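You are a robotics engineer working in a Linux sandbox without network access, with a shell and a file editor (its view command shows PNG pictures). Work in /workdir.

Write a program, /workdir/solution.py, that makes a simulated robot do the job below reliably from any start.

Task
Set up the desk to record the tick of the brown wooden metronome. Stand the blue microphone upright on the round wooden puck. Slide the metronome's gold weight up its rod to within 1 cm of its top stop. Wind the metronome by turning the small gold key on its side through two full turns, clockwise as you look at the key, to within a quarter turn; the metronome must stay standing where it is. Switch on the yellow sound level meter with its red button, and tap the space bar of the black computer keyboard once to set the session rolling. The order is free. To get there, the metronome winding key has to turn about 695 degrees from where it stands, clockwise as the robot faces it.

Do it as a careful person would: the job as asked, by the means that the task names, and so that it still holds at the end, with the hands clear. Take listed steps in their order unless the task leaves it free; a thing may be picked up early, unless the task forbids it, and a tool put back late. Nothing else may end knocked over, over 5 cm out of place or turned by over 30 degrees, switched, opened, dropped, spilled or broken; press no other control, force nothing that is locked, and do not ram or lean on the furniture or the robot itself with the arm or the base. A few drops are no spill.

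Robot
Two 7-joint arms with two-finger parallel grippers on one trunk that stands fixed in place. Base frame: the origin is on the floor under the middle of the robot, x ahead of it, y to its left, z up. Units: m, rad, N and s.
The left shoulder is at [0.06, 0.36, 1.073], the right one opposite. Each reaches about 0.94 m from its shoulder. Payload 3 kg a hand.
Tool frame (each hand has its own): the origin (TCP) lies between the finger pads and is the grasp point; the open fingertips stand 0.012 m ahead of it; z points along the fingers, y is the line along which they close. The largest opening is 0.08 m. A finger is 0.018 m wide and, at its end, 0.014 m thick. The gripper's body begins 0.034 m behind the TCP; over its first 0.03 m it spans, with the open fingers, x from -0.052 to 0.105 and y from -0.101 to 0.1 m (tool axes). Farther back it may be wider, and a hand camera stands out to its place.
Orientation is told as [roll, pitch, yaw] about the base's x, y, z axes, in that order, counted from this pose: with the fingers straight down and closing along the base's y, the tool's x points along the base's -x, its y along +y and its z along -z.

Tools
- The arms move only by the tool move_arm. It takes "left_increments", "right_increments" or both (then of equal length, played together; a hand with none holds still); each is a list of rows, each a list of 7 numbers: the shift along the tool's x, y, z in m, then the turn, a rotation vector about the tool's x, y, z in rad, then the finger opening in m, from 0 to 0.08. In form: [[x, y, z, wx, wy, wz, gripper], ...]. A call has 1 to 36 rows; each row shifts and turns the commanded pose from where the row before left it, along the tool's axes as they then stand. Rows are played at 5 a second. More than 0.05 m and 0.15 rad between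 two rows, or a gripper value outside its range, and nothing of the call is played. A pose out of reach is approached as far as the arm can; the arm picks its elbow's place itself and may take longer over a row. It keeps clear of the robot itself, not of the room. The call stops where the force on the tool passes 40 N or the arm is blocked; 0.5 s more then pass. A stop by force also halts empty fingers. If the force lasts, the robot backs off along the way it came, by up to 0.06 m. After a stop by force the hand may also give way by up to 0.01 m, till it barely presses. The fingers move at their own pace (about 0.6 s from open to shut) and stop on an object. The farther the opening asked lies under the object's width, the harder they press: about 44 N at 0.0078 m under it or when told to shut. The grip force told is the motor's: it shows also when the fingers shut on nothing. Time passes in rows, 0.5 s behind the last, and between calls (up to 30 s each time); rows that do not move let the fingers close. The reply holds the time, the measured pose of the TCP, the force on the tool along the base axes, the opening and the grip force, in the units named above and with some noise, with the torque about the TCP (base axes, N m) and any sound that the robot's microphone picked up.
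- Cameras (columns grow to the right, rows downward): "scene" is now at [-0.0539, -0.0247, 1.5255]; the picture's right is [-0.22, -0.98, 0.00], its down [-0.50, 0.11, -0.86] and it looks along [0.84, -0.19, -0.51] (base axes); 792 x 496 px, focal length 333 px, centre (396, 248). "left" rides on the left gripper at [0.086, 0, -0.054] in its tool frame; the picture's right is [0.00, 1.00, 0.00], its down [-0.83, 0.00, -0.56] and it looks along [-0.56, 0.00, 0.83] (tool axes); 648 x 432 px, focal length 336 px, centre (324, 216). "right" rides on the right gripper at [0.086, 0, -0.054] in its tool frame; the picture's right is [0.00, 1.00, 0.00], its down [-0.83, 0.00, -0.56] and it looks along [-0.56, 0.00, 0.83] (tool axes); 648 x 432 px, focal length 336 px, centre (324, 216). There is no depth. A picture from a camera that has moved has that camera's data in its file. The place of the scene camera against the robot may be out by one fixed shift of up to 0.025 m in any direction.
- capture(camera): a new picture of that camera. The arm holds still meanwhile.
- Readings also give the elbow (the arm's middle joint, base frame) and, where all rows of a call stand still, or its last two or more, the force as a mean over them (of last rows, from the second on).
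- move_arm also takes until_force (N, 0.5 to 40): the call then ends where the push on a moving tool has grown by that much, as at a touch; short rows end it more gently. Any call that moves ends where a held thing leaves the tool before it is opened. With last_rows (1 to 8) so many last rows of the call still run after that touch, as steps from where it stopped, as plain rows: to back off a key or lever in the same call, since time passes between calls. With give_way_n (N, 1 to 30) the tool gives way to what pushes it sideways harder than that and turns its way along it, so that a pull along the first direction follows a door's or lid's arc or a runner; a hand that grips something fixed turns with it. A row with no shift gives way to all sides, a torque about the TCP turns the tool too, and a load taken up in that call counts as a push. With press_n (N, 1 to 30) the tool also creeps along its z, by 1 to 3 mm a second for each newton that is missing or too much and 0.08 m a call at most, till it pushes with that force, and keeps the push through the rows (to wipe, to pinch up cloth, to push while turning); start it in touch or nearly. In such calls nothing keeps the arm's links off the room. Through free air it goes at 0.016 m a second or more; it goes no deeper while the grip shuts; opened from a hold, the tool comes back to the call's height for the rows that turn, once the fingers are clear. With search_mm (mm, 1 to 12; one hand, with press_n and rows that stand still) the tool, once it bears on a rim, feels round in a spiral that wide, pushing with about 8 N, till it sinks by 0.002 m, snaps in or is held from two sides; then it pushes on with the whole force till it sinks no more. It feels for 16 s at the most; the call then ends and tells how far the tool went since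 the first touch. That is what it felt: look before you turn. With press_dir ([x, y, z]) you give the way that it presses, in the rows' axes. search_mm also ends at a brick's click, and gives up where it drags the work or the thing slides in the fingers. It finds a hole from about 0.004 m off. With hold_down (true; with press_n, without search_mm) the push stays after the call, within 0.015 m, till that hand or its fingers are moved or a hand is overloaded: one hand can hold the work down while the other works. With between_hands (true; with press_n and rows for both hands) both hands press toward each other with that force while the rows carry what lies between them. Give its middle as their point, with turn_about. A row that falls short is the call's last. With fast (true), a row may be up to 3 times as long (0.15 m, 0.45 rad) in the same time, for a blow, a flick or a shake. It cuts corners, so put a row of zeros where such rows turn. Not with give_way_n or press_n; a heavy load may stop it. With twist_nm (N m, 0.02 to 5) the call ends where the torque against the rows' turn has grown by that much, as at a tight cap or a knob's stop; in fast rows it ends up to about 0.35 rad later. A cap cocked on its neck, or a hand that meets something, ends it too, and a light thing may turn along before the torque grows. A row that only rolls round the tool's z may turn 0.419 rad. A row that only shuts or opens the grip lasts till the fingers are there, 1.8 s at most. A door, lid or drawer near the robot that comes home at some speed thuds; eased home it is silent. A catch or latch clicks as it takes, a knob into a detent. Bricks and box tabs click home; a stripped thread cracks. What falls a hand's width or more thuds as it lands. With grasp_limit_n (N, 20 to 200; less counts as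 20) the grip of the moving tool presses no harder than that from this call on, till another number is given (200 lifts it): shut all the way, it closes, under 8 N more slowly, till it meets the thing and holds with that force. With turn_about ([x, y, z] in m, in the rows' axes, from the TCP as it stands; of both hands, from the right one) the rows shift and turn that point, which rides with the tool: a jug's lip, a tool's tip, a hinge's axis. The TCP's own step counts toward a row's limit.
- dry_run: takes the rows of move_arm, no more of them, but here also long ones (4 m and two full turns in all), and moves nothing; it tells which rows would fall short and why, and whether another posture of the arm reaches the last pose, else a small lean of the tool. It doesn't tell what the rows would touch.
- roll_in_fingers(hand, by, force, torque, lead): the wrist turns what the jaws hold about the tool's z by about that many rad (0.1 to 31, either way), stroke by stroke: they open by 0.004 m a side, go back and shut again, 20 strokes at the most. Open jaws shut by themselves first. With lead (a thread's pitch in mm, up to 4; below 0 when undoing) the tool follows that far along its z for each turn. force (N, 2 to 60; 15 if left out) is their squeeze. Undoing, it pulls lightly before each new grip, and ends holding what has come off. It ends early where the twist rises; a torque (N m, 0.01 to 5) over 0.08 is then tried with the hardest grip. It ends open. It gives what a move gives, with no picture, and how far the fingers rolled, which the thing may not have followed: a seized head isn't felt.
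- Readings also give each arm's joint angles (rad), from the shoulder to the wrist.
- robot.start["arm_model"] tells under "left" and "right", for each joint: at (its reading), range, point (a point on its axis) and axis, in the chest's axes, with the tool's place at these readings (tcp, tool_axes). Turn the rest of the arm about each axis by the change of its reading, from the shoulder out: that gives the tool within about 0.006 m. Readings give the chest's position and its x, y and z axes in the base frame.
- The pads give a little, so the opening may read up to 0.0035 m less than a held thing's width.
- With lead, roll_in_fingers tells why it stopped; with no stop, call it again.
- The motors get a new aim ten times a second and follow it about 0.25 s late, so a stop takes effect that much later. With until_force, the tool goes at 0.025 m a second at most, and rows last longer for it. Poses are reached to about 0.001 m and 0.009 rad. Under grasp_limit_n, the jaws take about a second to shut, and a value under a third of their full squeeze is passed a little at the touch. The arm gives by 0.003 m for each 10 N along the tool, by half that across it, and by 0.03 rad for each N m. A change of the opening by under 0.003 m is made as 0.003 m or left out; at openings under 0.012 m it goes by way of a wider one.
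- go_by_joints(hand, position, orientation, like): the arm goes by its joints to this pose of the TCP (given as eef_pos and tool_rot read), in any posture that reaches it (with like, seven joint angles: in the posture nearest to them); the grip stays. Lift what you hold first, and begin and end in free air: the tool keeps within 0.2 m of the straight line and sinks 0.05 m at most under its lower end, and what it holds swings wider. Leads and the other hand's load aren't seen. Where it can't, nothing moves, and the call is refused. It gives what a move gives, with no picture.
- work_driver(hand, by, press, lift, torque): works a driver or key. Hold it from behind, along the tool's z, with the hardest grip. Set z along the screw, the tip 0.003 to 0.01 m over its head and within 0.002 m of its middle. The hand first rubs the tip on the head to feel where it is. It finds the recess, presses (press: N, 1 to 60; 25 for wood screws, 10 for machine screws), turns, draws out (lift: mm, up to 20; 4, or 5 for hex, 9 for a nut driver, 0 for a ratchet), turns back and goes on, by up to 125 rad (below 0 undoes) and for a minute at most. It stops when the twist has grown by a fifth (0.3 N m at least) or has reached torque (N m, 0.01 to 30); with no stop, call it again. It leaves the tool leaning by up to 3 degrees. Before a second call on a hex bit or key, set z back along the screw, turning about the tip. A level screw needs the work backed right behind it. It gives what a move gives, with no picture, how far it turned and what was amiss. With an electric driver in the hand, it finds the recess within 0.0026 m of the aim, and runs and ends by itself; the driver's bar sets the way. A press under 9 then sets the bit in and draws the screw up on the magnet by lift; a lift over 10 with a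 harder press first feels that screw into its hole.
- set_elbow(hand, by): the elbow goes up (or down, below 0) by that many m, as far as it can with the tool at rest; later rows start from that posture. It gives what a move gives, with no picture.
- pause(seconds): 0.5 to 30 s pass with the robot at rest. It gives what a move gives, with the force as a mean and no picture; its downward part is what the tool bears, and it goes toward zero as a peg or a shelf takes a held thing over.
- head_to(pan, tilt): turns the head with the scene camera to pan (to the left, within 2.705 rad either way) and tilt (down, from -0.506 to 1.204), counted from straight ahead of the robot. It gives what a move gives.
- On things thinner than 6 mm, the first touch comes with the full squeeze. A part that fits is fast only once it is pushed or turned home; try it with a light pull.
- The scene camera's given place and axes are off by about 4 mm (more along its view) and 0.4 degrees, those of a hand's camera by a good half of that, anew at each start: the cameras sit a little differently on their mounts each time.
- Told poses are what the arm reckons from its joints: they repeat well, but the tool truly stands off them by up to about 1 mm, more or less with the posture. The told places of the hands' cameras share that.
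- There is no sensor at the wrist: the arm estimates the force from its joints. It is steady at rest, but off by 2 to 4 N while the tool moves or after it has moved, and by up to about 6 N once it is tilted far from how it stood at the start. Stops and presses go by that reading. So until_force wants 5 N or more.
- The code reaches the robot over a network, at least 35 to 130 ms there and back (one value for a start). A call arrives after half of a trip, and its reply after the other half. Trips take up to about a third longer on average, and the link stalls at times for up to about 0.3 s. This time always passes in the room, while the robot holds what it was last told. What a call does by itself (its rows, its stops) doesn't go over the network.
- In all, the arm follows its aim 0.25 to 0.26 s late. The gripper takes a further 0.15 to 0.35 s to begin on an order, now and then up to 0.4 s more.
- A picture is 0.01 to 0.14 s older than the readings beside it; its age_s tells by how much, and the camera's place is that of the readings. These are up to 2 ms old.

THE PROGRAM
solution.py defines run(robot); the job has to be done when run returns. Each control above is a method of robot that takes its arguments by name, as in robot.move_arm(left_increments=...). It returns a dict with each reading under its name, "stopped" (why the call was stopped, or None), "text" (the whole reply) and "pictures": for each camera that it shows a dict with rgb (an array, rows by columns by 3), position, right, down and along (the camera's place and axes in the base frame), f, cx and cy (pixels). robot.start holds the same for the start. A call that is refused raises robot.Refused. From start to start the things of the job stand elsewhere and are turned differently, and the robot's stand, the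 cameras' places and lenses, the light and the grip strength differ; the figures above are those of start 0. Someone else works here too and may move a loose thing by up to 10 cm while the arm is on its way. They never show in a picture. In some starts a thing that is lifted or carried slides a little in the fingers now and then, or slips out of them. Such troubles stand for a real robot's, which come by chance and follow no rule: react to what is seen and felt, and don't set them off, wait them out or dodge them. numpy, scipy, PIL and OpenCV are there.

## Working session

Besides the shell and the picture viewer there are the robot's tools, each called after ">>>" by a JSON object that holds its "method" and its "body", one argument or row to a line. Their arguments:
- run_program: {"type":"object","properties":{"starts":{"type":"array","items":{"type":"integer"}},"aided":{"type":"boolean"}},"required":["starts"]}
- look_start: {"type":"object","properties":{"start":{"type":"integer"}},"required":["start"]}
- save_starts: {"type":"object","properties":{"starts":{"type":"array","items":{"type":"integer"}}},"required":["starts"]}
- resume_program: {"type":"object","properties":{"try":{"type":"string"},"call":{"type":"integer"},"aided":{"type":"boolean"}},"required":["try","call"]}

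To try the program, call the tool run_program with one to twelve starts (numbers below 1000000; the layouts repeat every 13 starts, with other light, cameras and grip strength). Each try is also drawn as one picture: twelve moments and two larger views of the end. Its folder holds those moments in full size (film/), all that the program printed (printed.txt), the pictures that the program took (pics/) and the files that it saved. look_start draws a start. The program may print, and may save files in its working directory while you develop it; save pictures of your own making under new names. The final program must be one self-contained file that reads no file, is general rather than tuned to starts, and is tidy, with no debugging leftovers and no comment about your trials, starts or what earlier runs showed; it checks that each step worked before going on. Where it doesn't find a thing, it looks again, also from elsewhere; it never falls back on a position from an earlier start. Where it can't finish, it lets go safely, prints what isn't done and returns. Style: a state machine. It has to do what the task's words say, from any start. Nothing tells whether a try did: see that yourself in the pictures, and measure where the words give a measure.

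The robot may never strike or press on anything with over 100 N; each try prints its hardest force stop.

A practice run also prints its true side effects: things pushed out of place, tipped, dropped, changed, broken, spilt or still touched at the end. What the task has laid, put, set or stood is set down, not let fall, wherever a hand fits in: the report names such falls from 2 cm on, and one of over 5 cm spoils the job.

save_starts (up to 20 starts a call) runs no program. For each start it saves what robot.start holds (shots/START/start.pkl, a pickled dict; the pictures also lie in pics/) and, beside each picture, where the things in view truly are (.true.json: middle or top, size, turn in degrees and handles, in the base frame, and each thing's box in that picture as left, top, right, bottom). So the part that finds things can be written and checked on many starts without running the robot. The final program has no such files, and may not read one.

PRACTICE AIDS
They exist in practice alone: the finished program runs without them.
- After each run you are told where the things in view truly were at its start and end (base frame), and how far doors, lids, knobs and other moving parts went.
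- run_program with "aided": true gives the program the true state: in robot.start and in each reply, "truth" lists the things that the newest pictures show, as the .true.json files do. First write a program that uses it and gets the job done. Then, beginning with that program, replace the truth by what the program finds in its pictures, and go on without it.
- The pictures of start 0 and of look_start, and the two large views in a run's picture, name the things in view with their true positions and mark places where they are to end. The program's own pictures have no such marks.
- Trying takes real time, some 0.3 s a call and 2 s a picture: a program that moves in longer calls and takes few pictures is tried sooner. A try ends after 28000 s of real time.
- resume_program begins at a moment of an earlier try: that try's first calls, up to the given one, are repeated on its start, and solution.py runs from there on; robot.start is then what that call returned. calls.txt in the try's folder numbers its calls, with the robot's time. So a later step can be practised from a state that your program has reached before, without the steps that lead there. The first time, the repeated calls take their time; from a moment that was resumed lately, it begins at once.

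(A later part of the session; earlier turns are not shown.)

```bash
cd /workdir; mkdir -p v; python3 - <<'E'
from PIL import Image
for c in ['left','right','scene']:
    ims=[Image.open(f'/workdir/shots/{s}/pics/000_{c}.png').convert('RGB') for s in range(1,13)]
    w,h=ims[0].size
    for k in range(2):
        M=Image.new('RGB',(w*3,h*2))
        for i in range(6): M.paste(ims[k*6+i],((i%3)*w,(i//3)*h))
        M.save(f'v/m_{c}{k}.png')
Image.open('shots/0/pics/000_right.png').crop((250,170,520,410)).resize((1080,960),Image.LANCZOS).save('v/a.png')
E
```

```text
(no output)
```

View /workdir/v/m_right0.png

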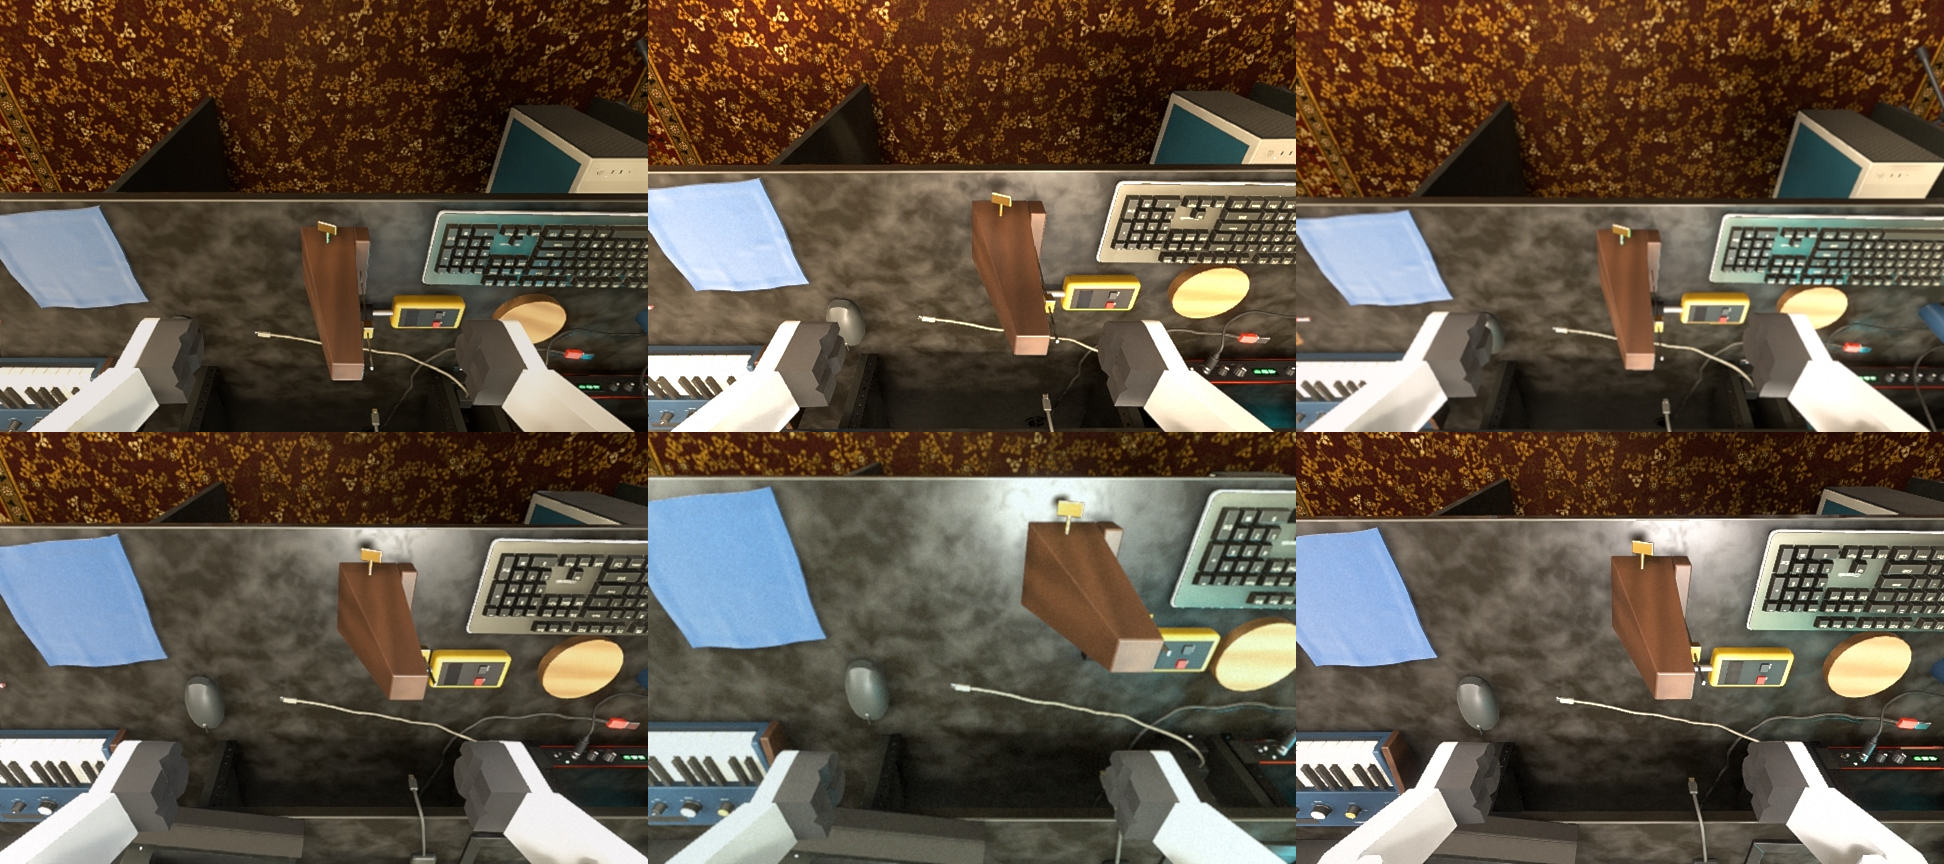

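View /workdir/v/m_left1.png

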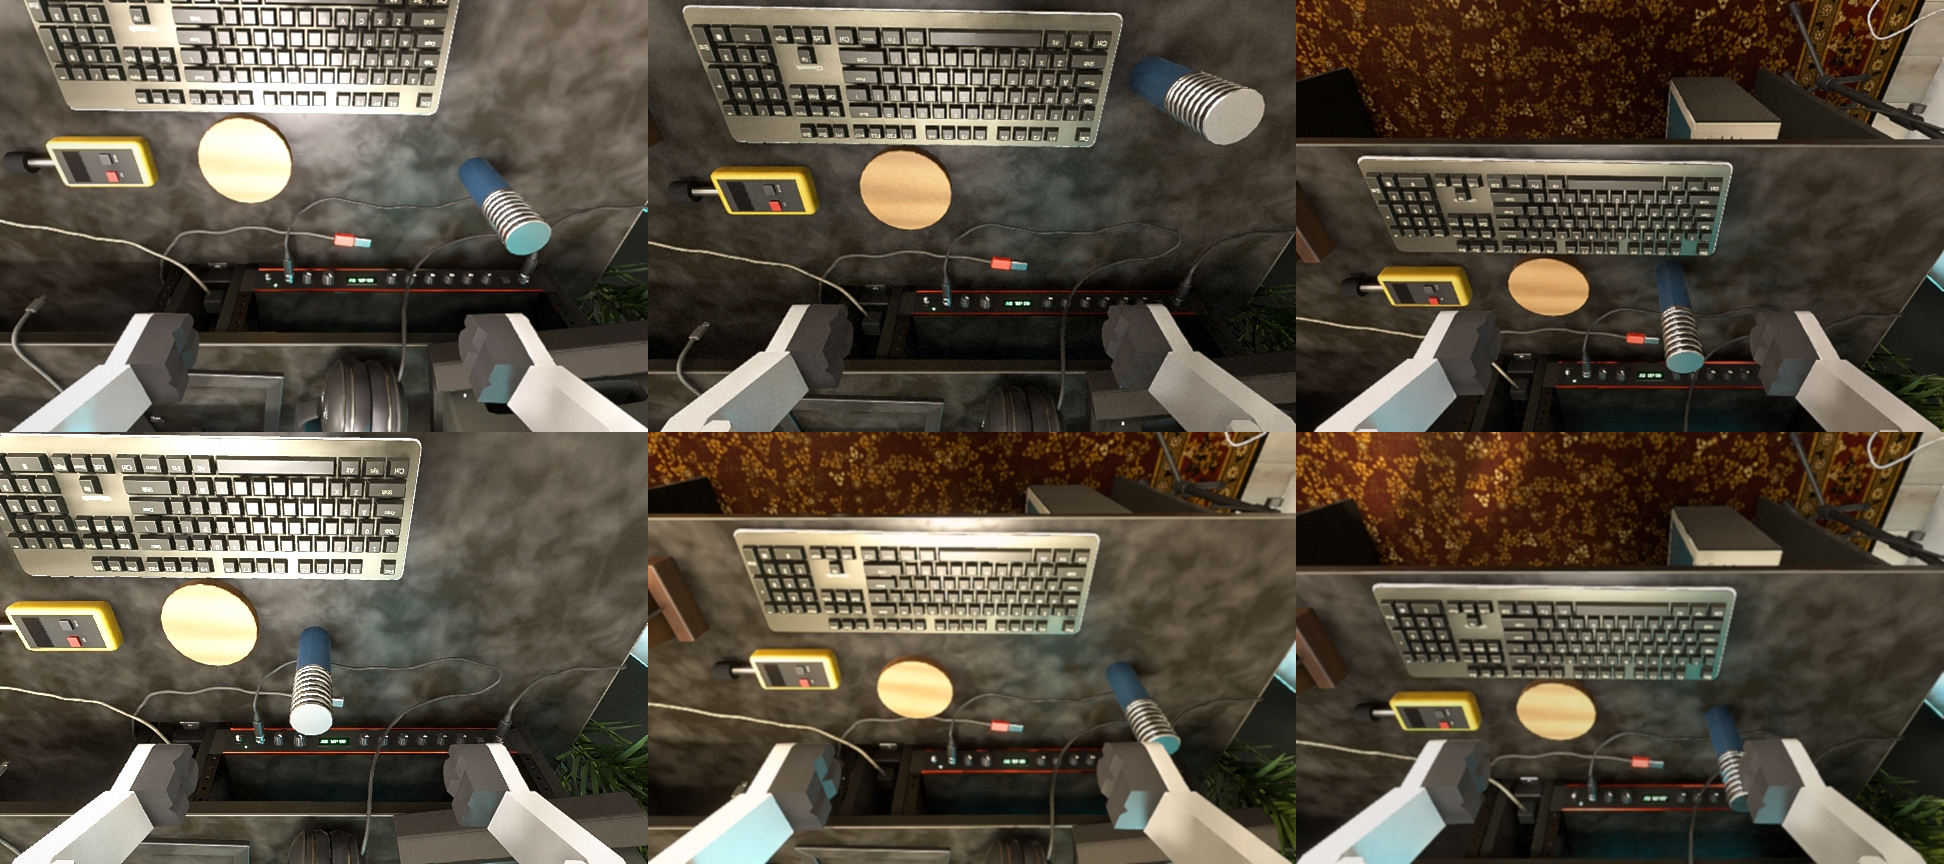

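View /workdir/v/a.png

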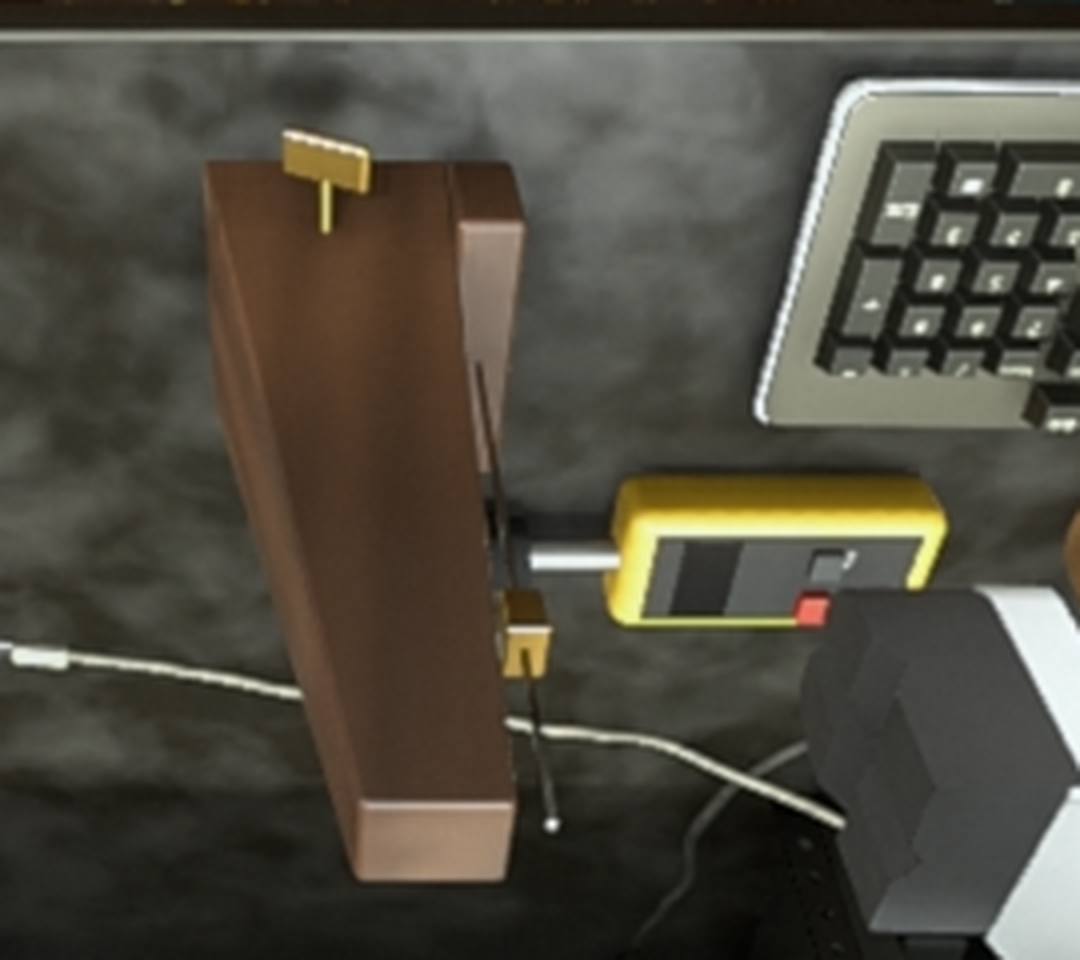

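```bash
cd /workdir; mkdir -p dev; cat > dev/kin.py <<'E'
import numpy as np, pickle
from scipy.spatial.transform import Rotation as Rot
from scipy.optimize import least_squares
st=pickle.load(open('/workdir/shots/0/start.pkl','rb'))
CH=np.array([0,0,1.073])
def fk(hand,q):
    m=st['arm_model'][hand]
    R=np.eye(3);t=np.zeros(3);pts=[]
    for i in range(7):
        p=np.array(m['point'][i]);a=np.array(m['axis'][i]);a/=np.linalg.norm(a)
        pts.append(R@p+t+CH)
        Ri=Rot.from_rotvec(a*(q[i]-m['at'][i])).as_matrix()
        t=R@(p-Ri@p)+t;R=R@Ri
    return R@np.array(m['tcp'])+t+CH, R@np.array(m['tool_axes']).T,pts
def frame(z,x):
    z=np.array(z,float);z/=np.linalg.norm(z);x=np.array(x,float);x-=z*(x@z);x/=np.linalg.norm(x)
    return np.c_[x,np.cross(z,x),z]
def ik(hand,p,R,q0=None,w=0.003):
    m=st['arm_model'][hand];rg=np.array(m['range'])
    q0=np.array(m['at'] if q0 is None else q0)
    def f(q):
        a,B,_=fk(hand,q)
        return np.r_[a-p,0.3*Rot.from_matrix(B@R.T).as_rotvec(),w*(q-q0)]
    r=least_squares(f,np.clip(q0,rg[:,0]+1e-3,rg[:,1]-1e-3),bounds=(rg[:,0],rg[:,1]))
    return r.x,np.linalg.norm(r.fun[:6])
if __name__=='__main__':
    np.set_printoptions(precision=2,suppress=True,linewidth=200)
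    rng=np.random.default_rng(0)
    def show(n,hand,p,R):
        print(n)
        for k in range(6):
            rg=np.array(st['arm_model'][hand]['range'])
            q,e=ik(hand,np.array(p),R,None if k==0 else rng.uniform(rg[:,0],rg[:,1])*0.6)
            if e<0.003: _,_,P=fk(hand,q);print('  ',k,q,round(e,4),'elbow',P[3],'wrist',P[4])
    for p in [(0.57,-0.28,0.79),(0.62,-0.33,0.79),(0.67,-0.28,0.79)]:
        show(f'key right {p}','right',p,frame([1,0,0],[0,0,1]))
    for p in [(0.65,-0.23,0.9),(0.75,-0.23,0.9),(0.7,-0.28,0.9)]:
        for h in ['left','right']:
            show(f'weight {h} {p}',h,p,frame([0,-1,-0.25],[0,0,1]))
E
python3 dev/kin.py
```

```text
key right (0.57, -0.28, 0.79)
   0 [-0.75  0.97  0.68  2.54  2.86  1.64 -0.59] 0.0002 elbow [ 0.31 -0.53  1.2 ] wrist [ 0.36 -0.33  0.86]
   1 [-0.75  0.97  0.68  2.54  2.86  1.64 -0.59] 0.0003 elbow [ 0.31 -0.53  1.2 ] wrist [ 0.36 -0.33  0.86]
   2 [ 0.3   0.68 -0.02  2.54 -2.86  1.64  0.04] 0.0002 elbow [ 0.31 -0.29  1.27] wrist [ 0.36 -0.28  0.88]
   3 [ 0.3   0.68 -0.02  2.54 -2.86  1.64  0.04] 0.0002 elbow [ 0.31 -0.29  1.27] wrist [ 0.36 -0.28  0.88]
   4 [-0.97  1.14  0.78  2.53  2.7   1.56 -0.78] 0.0002 elbow [ 0.28 -0.59  1.15] wrist [ 0.36 -0.34  0.85]
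   5 [ 0.5   0.69 -0.18  2.53 -2.78  1.6   0.13] 0.0001 elbow [ 0.3  -0.25  1.26] wrist [ 0.36 -0.27  0.88]
key right (0.62, -0.33, 0.79)
   0 [-0.72  0.89  0.6   2.42  2.86  1.5  -0.45] 0.0002 elbow [ 0.31 -0.51  1.22] wrist [ 0.41 -0.37  0.87]
   1 [ 0.56  0.76 -0.37  2.42 -2.86  1.5   0.24] 0.0004 elbow [ 0.31 -0.24  1.25] wrist [ 0.41 -0.31  0.88]
   2 [ 0.56  0.76 -0.37  2.42 -2.86  1.5   0.24] 0.0002 elbow [ 0.31 -0.24  1.25] wrist [ 0.41 -0.31  0.88]
   3 [ 0.84  0.88 -0.58  2.4  -2.73  1.43  0.41] 0.0001 elbow [ 0.28 -0.18  1.22] wrist [ 0.41 -0.29  0.87]
key right (0.67, -0.28, 0.79)
   0 [-0.77  1.09  0.76  2.24  2.86  1.4  -0.64] 0.0002 elbow [ 0.32 -0.53  1.17] wrist [ 0.46 -0.33  0.86]
   1 [ 1.08  1.06 -0.74  2.2  -2.57  1.18  0.51] 0.0001 elbow [ 0.25 -0.12  1.18] wrist [ 0.46 -0.24  0.87]
   2 [ 1.41  1.44 -0.98  2.14 -2.41  0.91  0.83] 0.0001 elbow [ 0.18 -0.06  1.07] wrist [ 0.46 -0.22  0.85]
   3 [ 0.41  0.77 -0.19  2.24 -2.86  1.4   0.09] 0.0001 elbow [ 0.32 -0.26  1.24] wrist [ 0.46 -0.27  0.88]
   4 [-0.77  1.09  0.76  2.24  2.86  1.4  -0.64] 0.0003 elbow [ 0.32 -0.53  1.17] wrist [ 0.46 -0.33  0.86]
   5 [ 1.01  1.   -0.68  2.21 -2.61  1.22  0.45] 0.0002 elbow [ 0.26 -0.13  1.19] wrist [ 0.46 -0.24  0.87]
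weight left (0.65, -0.23, 0.9)
   0 [0.27 1.09 0.63 1.27 1.34 0.61 0.89] 0.0001 elbow [0.35 0.23 1.16] wrist [ 0.58 -0.04  1.  ]
   2 [0.35 1.05 0.49 1.27 1.46 0.68 0.88] 0.0001 elbow [0.34 0.22 1.17] wrist [ 0.58 -0.04  1.  ]
   3 [-2.04 -1.11  2.44  1.31  2.26  1.22  1.03] 0.0001 elbow [0.25 0.11 1.16] wrist [ 0.57 -0.04  0.99]
   4 [ 0.81  0.99 -0.24  1.28  1.96  1.02  0.93] 0.0001 elbow [0.29 0.15 1.18] wrist [ 0.58 -0.04  1.  ]
   5 [0.52 0.99 0.21 1.27 1.67 0.82 0.88] 0.0001 elbow [0.32 0.19 1.18] wrist [ 0.58 -0.04  1.  ]
weight right (0.65, -0.23, 0.9)
   0 [ 0.62  0.83 -0.12  1.53 -0.95  1.7  -0.7 ] 0.0001 elbow [ 0.3  -0.2   1.23] wrist [ 0.59 -0.05  1.02]
   1 [ 0.27  0.86  0.35  1.5  -1.21  1.9  -0.62] 0.0001 elbow [ 0.33 -0.25  1.22] wrist [ 0.6  -0.05  1.02]
   4 [ 0.16  0.9   0.51  1.5  -1.3   1.98 -0.59] 0.0001 elbow [ 0.34 -0.27  1.21] wrist [ 0.6  -0.05  1.02]
   5 [ 0.94  0.91 -0.54  1.55 -0.7   1.54 -0.82] 0.0001 elbow [ 0.27 -0.15  1.21] wrist [ 0.59 -0.04  1.01]
weight left (0.75, -0.23, 0.9)
weight right (0.75, -0.23, 0.9)
   0 [ 0.62  1.18 -0.3   0.95 -0.86  1.73 -0.97] 0.0003 elbow [ 0.34 -0.19  1.12] wrist [ 0.68 -0.04  1.  ]
   2 [ 0.37  1.18  0.21  0.92 -1.28  1.91 -0.9 ] 0.0002 elbow [ 0.35 -0.23  1.12] wrist [ 0.68 -0.04  1.  ]
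weight left (0.7, -0.28, 0.9)
   0 [0.46 1.46 0.72 0.61 0.84 0.68 1.32] 0.0006 elbow [0.32 0.17 1.05] wrist [ 0.61 -0.08  0.97]
   1 [0.48 1.45 0.65 0.6  0.92 0.7  1.31] 0.0005 elbow [0.32 0.17 1.05] wrist [ 0.61 -0.08  0.97]
   2 [0.65 1.4  0.07 0.55 1.51 0.84 1.27] 0.0004 elbow [0.31 0.16 1.04] wrist [ 0.62 -0.09  0.98]
   5 [ 0.31  1.67  1.35  0.66 -0.01  0.58  1.56] 0.0001 elbow [0.33 0.19 1.02] wrist [ 0.61 -0.08  0.95]
weight right (0.7, -0.28, 0.9)
   0 [ 0.57  0.9  -0.19  1.43 -0.98  1.63 -0.79] 0.0001 elbow [ 0.32 -0.21  1.21] wrist [ 0.64 -0.09  1.01]
   2 [ 0.87  1.   -0.62  1.46 -0.68  1.46 -0.91] 0.0 elbow [ 0.29 -0.16  1.19] wrist [ 0.63 -0.09  1.  ]
   4 [ 0.57  0.9  -0.2   1.43 -0.98  1.63 -0.79] 0.0001 elbow [ 0.32 -0.21  1.21] wrist [ 0.64 -0.09  1.01]
```

```bash
cd /workdir; cat > dev/lib0.py <<'E'
import numpy as np, pickle, time
from scipy.spatial.transform import Rotation as Rot
np.set_printoptions(precision=4,suppress=True,linewidth=200)
R0=np.diag([-1.,1,-1])
def frame(z,x):
    z=np.array(z,float);z/=np.linalg.norm(z);x=np.array(x,float);x-=z*(x@z);x/=np.linalg.norm(x)
    return np.c_[x,np.cross(z,x),z]
def rpy(R): return Rot.from_matrix(R@R0.T).as_euler('xyz')
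class B:
    def __init__(s,robot):
        s.r=robot;s.last=robot.start;s.g={h:min(0.08,round(s.last[h+'_gripper_width']+0.0001,3)) for h in('left','right')};s.n=0
    def pose(s,h):
        return np.array(s.last[h+'_eef_pos']),Rot.from_euler('xyz',s.last[h+'_tool_rot']).as_matrix()@R0
    def log(s,h,tag=''):
        l=s.last
        print(tag,'t',l['t'],h,l[h+'_eef_pos'],l[h+'_tool_rot'],'F',l[h+'_force'],'T',l[h+'_torque'],'w',l[h+'_gripper_width'],l[h+'_grasp_force'],'q',l[h+'_joint angles'],'STOP',l['stopped'],[x for x in l['text'].split('\n') if not x.startswith(('left_','right_','t:','chest','head'))])
    def rows(s,h,p,R=None,g=None,step=0.04,turn=0.14,hold=0):
        p0,Ra=s.pose(h);R=Ra if R is None else R;p=np.array(p,float)
        if g is not None: s.g[h]=g
        w=Rot.from_matrix(Ra.T@R).as_rotvec()
        n=int(max(1,np.ceil(np.linalg.norm(p-p0)/step),np.ceil(np.linalg.norm(w)/turn)))
        out=[]
        for i in range(n):
            Ri=Ra@Rot.from_rotvec(w*i/n).as_matrix()
            out.append([*map(float,Ri.T@(p-p0)/n),*map(float,w/n),s.g[h]])
        return out+[[0,0,0,0,0,0,s.g[h]]]*hold
    def play(s,h,rows,tag='',**k):
        for i in range(0,len(rows),36):
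            s.last=s.r.move_arm(**{h+'_increments':rows[i:i+36]},**k)
            s.log(h,tag)
            if s.last['stopped']: break
        return s.last
    def go(s,h,p,R=None,g=None,step=0.04,turn=0.14,hold=0,tag='go',**k):
        return s.play(h,s.rows(h,p,R,g,step,turn,hold),tag,**k)
    def grip(s,h,g,n=1,**k):
        s.g[h]=g
        return s.play(h,[[0,0,0,0,0,0,g]]*n,'grip',**k)
    def joints(s,h,p,R,like=None):
        k={} if like is None else {'like':list(like)}
        s.last=s.r.go_by_joints(hand=h,position=list(map(float,p)),orientation=list(map(float,rpy(R))),**k);s.log(h,'joints')
    def cap(s,c):
        s.last=s.r.capture(camera=c);return s.last['pictures'][c]
    def truth(s,*names):
        t=s.last.get('truth')
        if t is None: return
        if isinstance(t,dict): t=t.get('things',t)
        for x in t:
            if any(n in x['name'] for n in names): print('   TRUE',{k:v for k,v in x.items() if k in('name','centre','now','yaw','tilt')})
CAM=np.array([0.086,0,-0.054]);CA=frame([-0.5624,0,0.8269],[0,1,0])
def look(eye,target,down):
    a=np.array(target,float)-eye;a/=np.linalg.norm(a);d=np.array(down,float);d-=a*(d@a);d/=np.linalg.norm(d)
    R=np.c_[np.cross(d,a),d,a]@CA.T
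    return np.array(eye)-R@CAM,R
E
cat > dev/e1.py <<'E'
def run(robot):
    b=B(robot)
    print(robot.start.keys()); print(str(robot.start.get('truth'))[:500])
    D=frame([0,0,-1],[-1,0,0])
    r=b.go('left',[0.62,0.13,0.93],frame([-0.2,0,-1],[-1,0,0])); print(r.keys(), r['pictures'].keys()); print(r['text'])
    b.cap('left'); print(b.last['text'],b.last.keys())
    b.go('left',[0.64,0.13,0.86],D,g=0.0); b.cap('left')
    b.go('left',[0.64,0.13,1.0],D,g=0.0)
    b.go('left',[0.80,-0.11,0.90],frame([0.2,0,-1],[-1,0,0]),g=0.08); b.cap('left')
    b.go('left',[0.6,0.1,1.05],D)
    b.go('left',[0.5,0.4,1.1],D)
    b.go('right',[0.66,-0.32,1.08],D); b.cap('right')
    b.go('right',[0.70,-0.15,1.05],frame([0,-1,-1],[0,0,1])); b.cap('right')
    b.go('right',[0.70,-0.18,0.92],frame([0,-1,-0.25],[0,0,1])); b.cap('right')
    b.go('right',[0.70,-0.24,0.91],frame([0,-1,-0.25],[0,0,1]),g=0.04); b.cap('right');b.cap('scene')
    b.truth('metronome')
    b.go('right',[0.70,-0.15,0.95]);
    b.go('right',[0.55,-0.2,1.05],frame([0,-1,-1],[0,0,1]))
    b.go('right',[0.48,-0.33,0.95],D)
    b.joints('right',[0.50,-0.33,0.85],frame([1,0,0],[0,0,1]),like=[-0.85,1.0,0.7,2.5,2.75,1.55,-0.6]); b.cap('right')
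    b.go('right',[0.55,-0.33,0.79],frame([1,0,0],[0,0,1])); b.cap('right')
    b.go('right',[0.585,-0.33,0.79],frame([1,0,0],[0,0,1]),g=0.016); b.cap('right');b.cap('scene')
    b.go('left',[0.55,0.05,0.95],frame([0,-1,-0.2],[0,0,1])); b.cap('left')
    b.truth('metronome')
E
cat dev/lib0.py dev/e1.py > solution.py
```

```text
(no output)
```

>>> {"method": "run_program", "body": {
  "starts": [0],
  "aided": true
}}

```text
start 0: the program crashed; ended at 2 s after 2 calls; force stops 0; side effects: none; picture: runs/002_start0/film.png
truly, at the start (base frame, m): ribbon microphone middle [0.775, 0.314, 0.835], turned 64.0 degrees; record rest puck middle [0.82, 0.03, 0.77], turned -90.0 degrees; metronome weight middle [0.7, -0.28, 0.902], slid to 0.04 (shut 0.0, open 0.075); metronome winding key middle [0.629, -0.33, 0.79], turned to 25.0 degrees (shut 0.0, open 360.0); level meter power button middle [0.832, -0.14, 0.791], slid to -0.0 (shut 0.0, open 0.003); space bar middle [0.638, 0.13, 0.784], slid to -0.0 (shut 0.0, open 0.004); metronome rod middle [0.7, -0.28, 0.877], turned to 0.0 degrees (shut 0.0, open 22.0); alt key middle [0.639, 0.201, 0.784], slid to -0.0 (shut 0.0, open 0.004); v key middle [0.657, 0.151, 0.784], slid to -0.0 (shut 0.0, open 0.004); c key middle [0.657, 0.17, 0.784], slid to -0.0 (shut 0.0, open 0.004); b key middle [0.656, 0.133, 0.784], slid to -0.0 (shut 0.0, open 0.004); x key middle [0.657, 0.189, 0.784], slid to -0.0 (shut 0.0, open 0.004); n key middle [0.656, 0.114, 0.784], slid to -0.0 (shut 0.0, open 0.004); system key middle [0.639, 0.224, 0.784], slid to -0.0 (shut 0.0, open 0.004); z key middle [0.657, 0.207, 0.784], slid to -0.0 (shut 0.0, open 0.004); m key middle [0.656, 0.095, 0.784], slid to -0.0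 (shut 0.0, open 0.004)
truly, at the end (base frame, m): ribbon microphone middle [0.775, 0.314, 0.835], turned 64.0 degrees; record rest puck middle [0.82, 0.03, 0.77], turned -90.0 degrees; metronome weight middle [0.7, -0.28, 0.902], slid to 0.04 (shut 0.0, open 0.075); metronome winding key middle [0.629, -0.33, 0.79], turned to 25.0 degrees (shut 0.0, open 360.0); level meter power button middle [0.832, -0.14, 0.791], slid to -0.0 (shut 0.0, open 0.003); space bar middle [0.638, 0.13, 0.784], slid to -0.0 (shut 0.0, open 0.004); b key middle [0.656, 0.133, 0.784], slid to -0.0 (shut 0.0, open 0.004); n key middle [0.656, 0.114, 0.784], slid to -0.0 (shut 0.0, open 0.004); v key middle [0.657, 0.151, 0.784], slid to -0.0 (shut 0.0, open 0.004); m key middle [0.656, 0.095, 0.784], slid to -0.0 (shut 0.0, open 0.004); c key middle [0.657, 0.17, 0.784], slid to -0.0 (shut 0.0, open 0.004); h key middle [0.675, 0.123, 0.784], slid to -0.0 (shut 0.0, open 0.004); g key middle [0.675, 0.142, 0.784], slid to -0.0 (shut 0.0, open 0.004); j key middle [0.675, 0.104, 0.784], slid to -0.0 (shut 0.0, open 0.004); f key middle [0.675, 0.16, 0.784], slid to -0.0 (shut 0.0, open 0.004); comma key middle [0.656, 0.076, 0.784], slid to -0.0 (shut 0.0, open 0.004)
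truly, parts that move: metronome weight slides from 0 (shut) to 75 (open) mm: 40 at the start, 40 to 40 on the way, 40 at the end; metronome winding key turns from 0 (shut) to 360 (open) degrees: 25 at the start, 25 to 25 on the way, 25 at the end; level meter power button slides from 0 (shut) to 3 (open) mm: -0 at the start, -0 to -0 on the way, -0 at the end; space bar slides from 0 (shut) to 4 (open) mm: -0 at the start, -0 to -0 on the way, -0 at the end; metronome rod turns from 0 (shut) to 22 (open) degrees: 0 at the start, 0 to 0 on the way, 0 at the end; alt key slides from 0 (shut) to 4 (open) mm: -0 at the start, -0 to -0 on the way, -0 at the end; v key slides from 0 (shut) to 4 (open) mm: -0 at the start, -0 to -0 on the way, -0 at the end; c key slides from 0 (shut) to 4 (open) mm: -0 at the start, -0 to -0 on the way, -0 at the end
 [0.0, 0.075]}, {'name': 'metronome winding ke
go t 1.6 left [0.6208, 0.1303, 0.9296] [0.005, 0.199, 0.0] F [-1.0, 0.3, -0.4] T [-0.14, 0.01, -0.02] w 0.0799 0.0 q [0.305, 0.431, 0.073, 1.819, 0.042, 1.079, 0.351] STOP None ["left joints allow a turn about the tool's z of: [4.538, -1.92]"]
dict_keys(['stopped', 'text', 't', 'left_eef_pos', 'left_tool_rot', 'left_force', 'left_torque', 'left_gripper_width', 'left_grasp_force', 'left_joint angles', 'left_elbow', 'right_eef_pos', 'right_tool_rot', 'right_force', 'right_torque', 'right_gripper_width', 'right_grasp_force', 'right_joint angles', 'right_elbow', "left joints allow a turn about the tool's z of", 'chest position', 'chest axes', 'head pan, tilt', 'truth', 'pictures']) dict_keys([])
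t: 1.6
left_eef_pos: [0.6208, 0.1303, 0.9296]
left_tool_rot: [0.005, 0.199, 0.0]
left_force: [-1.0, 0.3, -0.4]
left_torque: [-0.14, 0.01, -0.02]
left_gripper_width: 0.0799
left_grasp_force: 0.0
left_joint angles: [0.305, 0.431, 0.073, 1.819, 0.042, 1.079, 0.351]
left_elbow: [0.2559, 0.292, 1.326]
right_eef_pos: [0.4899, -0.3385, 1.0734]
right_tool_rot: [0.0, 0.0, -0.002]
right_force: [0.4, -1.2, -1.5]
right_torque: [0.16, 0.02, 0.13]
right_gripper_width: 0.0799
right_grasp_force: 0.2
right_joint angles: [0.014, -0.356, 0.033, 2.442, 0.014, 1.054, 0.04]
right_elbow: [0.0269, -0.3579, 1.3981]
left joints allow a turn about the tool's z of: [4.538, -1.92]
chest position: [0.0001, 0.0003, 1.0731]
chest axes: [[1.0, -0.0001, -0.0001], [0.0001, 1.0, -0.0001], [0.0001, 0.0001, 1.0]]
head pan, tilt: [-0.22, 0.532]
taken dict_keys(['stopped', 'text', 'taken', 'truth', 'pictures'])
Traceback (most recent call last):
  File "solution.py", line 60, in run
    b.go('left',[0.64,0.13,0.86],D,g=0.0); b.cap('left')
    ~~~~^^^^^^^^^^^^^^^^^^^^^^^^^^^^^^^^^
  File "solution.py", line 34, in go
    return s.play(h,s.rows(h,p,R,g,step,turn,hold),tag,**k)
                    ~~~~~~^^^^^^^^^^^^^^^^^^^^^^^^
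  File "solution.py", line 18, in rows
    p0,Ra=s.pose(h);R=Ra if R is None else R;p=np.array(p,float)
          ~~~~~~^^^
  File "solution.py", line 13, in pose
    return np.array(s.last[h+'_eef_pos']),Rot.from_euler('xyz',s.last[h+'_tool_rot']).as_matrix()@R0
                    ~~~~~~^^^^^^^^^^^^^^
KeyError: 'left_eef_pos'
```

```bash
cd /workdir; python3 - <<'E'
s=open('dev/lib0.py').read()
s=s.replace("s.last=s.r.capture(camera=c);return s.last['pictures'][c]","r=s.r.capture(camera=c);s.last=dict(s.last,truth=r.get('truth'));return r['pictures'][c]")
open('dev/lib0.py','w').write(s)
s=open('dev/e1.py').read()
s=s.replace("; print(r.keys(), r['pictures'].keys()); print(r['text'])","").replace("; print(b.last['text'],b.last.keys())","").replace("    print(robot.start.keys()); print(str(robot.start.get('truth'))[:500])\n","")
open('dev/e1.py','w').write(s)
E
cat dev/lib0.py dev/e1.py > solution.py
```

```text
(no output)
```

>>> {"method": "run_program", "body": {
  "starts": [0],
  "aided": true
}}

```text
start 0: the program ran to its end; ended at 41 s after 30 calls; force stops 0; side effects: none; picture: runs/003_start0/film.png
truly, at the start (base frame, m): ribbon microphone middle [0.775, 0.314, 0.835], turned 64.0 degrees; record rest puck middle [0.82, 0.03, 0.77], turned -90.0 degrees; metronome weight middle [0.7, -0.28, 0.902], slid to 0.04 (shut 0.0, open 0.075); metronome winding key middle [0.629, -0.33, 0.79], turned to 25.0 degrees (shut 0.0, open 360.0); level meter power button middle [0.832, -0.14, 0.791], slid to -0.0 (shut 0.0, open 0.003); space bar middle [0.638, 0.13, 0.784], slid to -0.0 (shut 0.0, open 0.004); metronome rod middle [0.7, -0.28, 0.877], turned to 0.0 degrees (shut 0.0, open 22.0); alt key middle [0.639, 0.201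, 0.784], slid to -0.0 (shut 0.0, open 0.004); v key middle [0.657, 0.151, 0.784], slid to -0.0 (shut 0.0, open 0.004); c key middle [0.657, 0.17, 0.784], slid to -0.0 (shut 0.0, open 0.004); b key middle [0.656, 0.133, 0.784], slid to -0.0 (shut 0.0, open 0.004); x key middle [0.657, 0.189, 0.784], slid to -0.0 (shut 0.0, open 0.004); n key middle [0.656, 0.114, 0.784], slid to -0.0 (shut 0.0, open 0.004); system key middle [0.639, 0.224, 0.784], slid to -0.0 (shut 0.0, open 0.004); z key middle [0.657, 0.207, 0.784], slid to -0.0 (shut 0.0, open 0.004); m key middle [0.656, 0.095, 0.784], slid to -0.0 (shut 0.0, open 0.004)
truly, at the end (base frame, m): record rest puck middle [0.82, 0.03, 0.77], turned -90.0 degrees; metronome weight middle [0.7, -0.28, 0.902], slid to 0.04 (shut 0.0, open 0.075); metronome winding key middle [0.629, -0.33, 0.79], turned to 25.0 degrees (shut 0.0, open 360.0); level meter power button middle [0.832, -0.14, 0.791], slid to -0.0 (shut 0.0, open 0.003); space bar middle [0.638, 0.13, 0.784], slid to -0.0 (shut 0.0, open 0.004); metronome middle [0.7, -0.319, 0.86], turned 180.0 degrees; metronome rod middle [0.7, -0.28, 0.877], turned to 0.0 degrees (shut 0.0, open 22.0); keypad enter key middle [0.643, -0.152, 0.784], slid to -0.0 (shut 0.0, open 0.004); right alt key middle [0.637, 0.06, 0.784], slid to -0.0 (shut 0.0, open 0.004); function key middle [0.636, 0.037, 0.784], slid to -0.0 (shut 0.0, open 0.004); menu key middle [0.636, 0.014, 0.784], slid to -0.0 (shut 0.0, open 0.004); right control key middle [0.636, -0.01, 0.784], slid to -0.0 (shut 0.0, open 0.004); keypad plus key middle [0.68, -0.153, 0.784], slid to -0.0 (shut 0.0, open 0.004); keypad period key middle [0.634, -0.134, 0.784], slid to -0.0 (shut 0.0, open 0.004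); right shift key middle [0.655, 0.004, 0.784], slid to -0.0 (shut 0.0, open 0.004); left key middle [0.635, -0.035, 0.784], slid to -0.0 (shut 0.0, open 0.004)
truly, parts that move: metronome weight slides from 0 (shut) to 75 (open) mm: 40 at the start, 40 to 40 on the way, 40 at the end; metronome winding key turns from 0 (shut) to 360 (open) degrees: 25 at the start, 25 to 25 on the way, 25 at the end; level meter power button slides from 0 (shut) to 3 (open) mm: -0 at the start, -0 to -0 on the way, -0 at the end; space bar slides from 0 (shut) to 4 (open) mm: -0 at the start, -0 to -0 on the way, -0 at the end; metronome rod turns from 0 (shut) to 22 (open) degrees: 0 at the start, 0 to 0 on the way, 0 at the end; alt key slides from 0 (shut) to 4 (open) mm: -0 at the start, -0 to -0 on the way, -0 at the end; v key slides from 0 (shut) to 4 (open) mm: -0 at the start, -0 to -0 on the way, -0 at the end; c key slides from 0 (shut) to 4 (open) mm: -0 at the start, -0 to -0 on the way, -0 at the end
: 'metronome winding key', 'centre': [0.629, -0.33, 0.79], 'now': 25.0}
   TRUE {'name': 'metronome rod', 'centre': [0.7, -0.28, 0.877], 'now': 0.0}
   TRUE {'name': 'metronome', 'centre': [0.7, -0.319, 0.86], 'yaw': 180.0, 'tilt': 0}
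go t 22.6 right [0.7002, -0.1493, 0.9496] [-0.012, 1.323, 1.56] F [-1.1, -3.1, -1.6] T [0.06, -0.01, 0.31] w 0.04 0.1 q [0.613, 1.061, -0.007, 0.984, -1.031, 1.958, -0.908] STOP None ["right joints allow a turn about the tool's z of: [2.967, -2.618]"]
go t 25.0 right [0.5515, -0.2, 1.0503] [0.002, 0.793, 1.569] F [-0.5, -3.7, -0.7] T [0.21, 0.01, 0.19] w 0.04 0.0 q [0.37, 0.171, 0.195, 1.955, -0.672, 1.539, -0.791] STOP None ["right joints allow a turn about the tool's z of: [2.793, -2.793]"]
go t 28.4 right [0.48, -0.3301, 0.9498] [0.003, 0.003, 0.0] F [-1.4, -0.7, -1.8] T [0.15, 0.0, 0.11] w 0.04 0.1 q [0.117, -0.182, -0.047, 2.627, -0.009, 0.7, 0.077] STOP None ["right joints allow a turn about the tool's z of: [2.094, -3.84]"]
solution.py:72: UserWarning: Gimbal lock detected. Setting third angle to zero since it is not possible to uniquely determine all angles.
  b.joints('right',[0.50,-0.33,0.85],frame([1,0,0],[0,0,1]),like=[-0.85,1.0,0.7,2.5,2.75,1.55,-0.6]); b.cap('right')
joints t 33.3 right [0.4999, -0.3302, 0.8504] [-1.934, 1.571, 1.211] F [4.3, -0.4, -1.5] T [-0.06, 0.02, 0.28] w 0.04 0.1 q [-1.421, 1.056, 0.897, 2.805, 2.539, 1.421, -0.859] STOP None []
go t 34.6 right [0.5499, -0.3296, 0.7895] [-2.374, 1.567, 0.772] F [1.6, -1.6, -0.8] T [-0.14, -0.03, 0.43] w 0.04 0.0 q [-1.23, 1.208, 0.784, 2.564, 2.505, 1.422, -0.838] STOP None ["right joints allow a turn about the tool's z of: [3.316, -3.142]"]
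go t 36.1 right [0.5855, -0.3299, 0.7899] [-2.17, 1.571, 0.965] F [3.5, 0.1, -1.9] T [0.01, -0.06, 0.23] w 0.016 0.1 q [-1.189, 1.227, 0.824, 2.475, 2.564, 1.377, -0.829] STOP None ["right joints allow a turn about the tool's z of: [3.316, -3.142]"]
go t 40.7 left [0.5496, 0.0511, 0.9508] [-0.017, 1.37, 1.557] F [1.7, 1.1, -0.2] T [-0.06, -0.09, 0.06] w 0.0797 0.1 q [0.326, 0.335, -0.063, 2.241, 1.702, 1.276, 0.572] STOP None ["left joints allow a turn about the tool's z of: [4.189, -1.396]"]
   TRUE {'name': 'metronome weight', 'centre': [0.7, -0.28, 0.902], 'now': 0.04}
   TRUE {'name': 'metronome winding key', 'centre': [0.629, -0.33, 0.79], 'now': 25.0}
   TRUE {'name': 'metronome', 'centre': [0.7, -0.319, 0.86], 'yaw': 180.0, 'tilt': 0}
   TRUE {'name': 'metronome rod', 'centre': [0.7, -0.28, 0.877], 'now': 0.0}
```

```bash
cd /workdir; ls runs/003_start0 runs/003_start0/pics | head -60; cat > dev/mont.py <<'E'
import sys
from PIL import Image, ImageDraw
out=sys.argv[1];cols=int(sys.argv[2]);sc=float(sys.argv[3]);fs=sys.argv[4:]
w,h=int(648*sc),int(432*sc)
M=Image.new('RGB',(w*cols,h*((len(fs)+cols-1)//cols)))
for i,f in enumerate(fs):
    im=Image.open(f).convert('RGB').resize((w,h),Image.LANCZOS);ImageDraw.Draw(im).text((2,2),f[-34:],fill=(255,0,255))
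    M.paste(im,((i%cols)*w,(i//cols)*h))
M.save(out)
E
python3 dev/mont.py v/a.png 3 1 $(ls runs/003_start0/pics/*.png | grep -v 000_)
```

```text
runs/003_start0:
calls.txt
film
film.png
pics
printed.txt
solution.py

runs/003_start0/pics:
000_left.json
000_left.png
000_right.json
000_right.png
000_scene.json
000_scene.png
002_left.json
002_left.png
004_left.json
004_left.png
008_left.json
008_left.png
013_right.json
013_right.png
016_right.json
016_right.png
018_right.json
018_right.png
020_right.json
020_right.png
021_scene.json
021_scene.png
027_right.json
027_right.png
030_right.json
030_right.png
032_right.json
032_right.png
033_scene.json
033_scene.png
035_left.json
035_left.png
```

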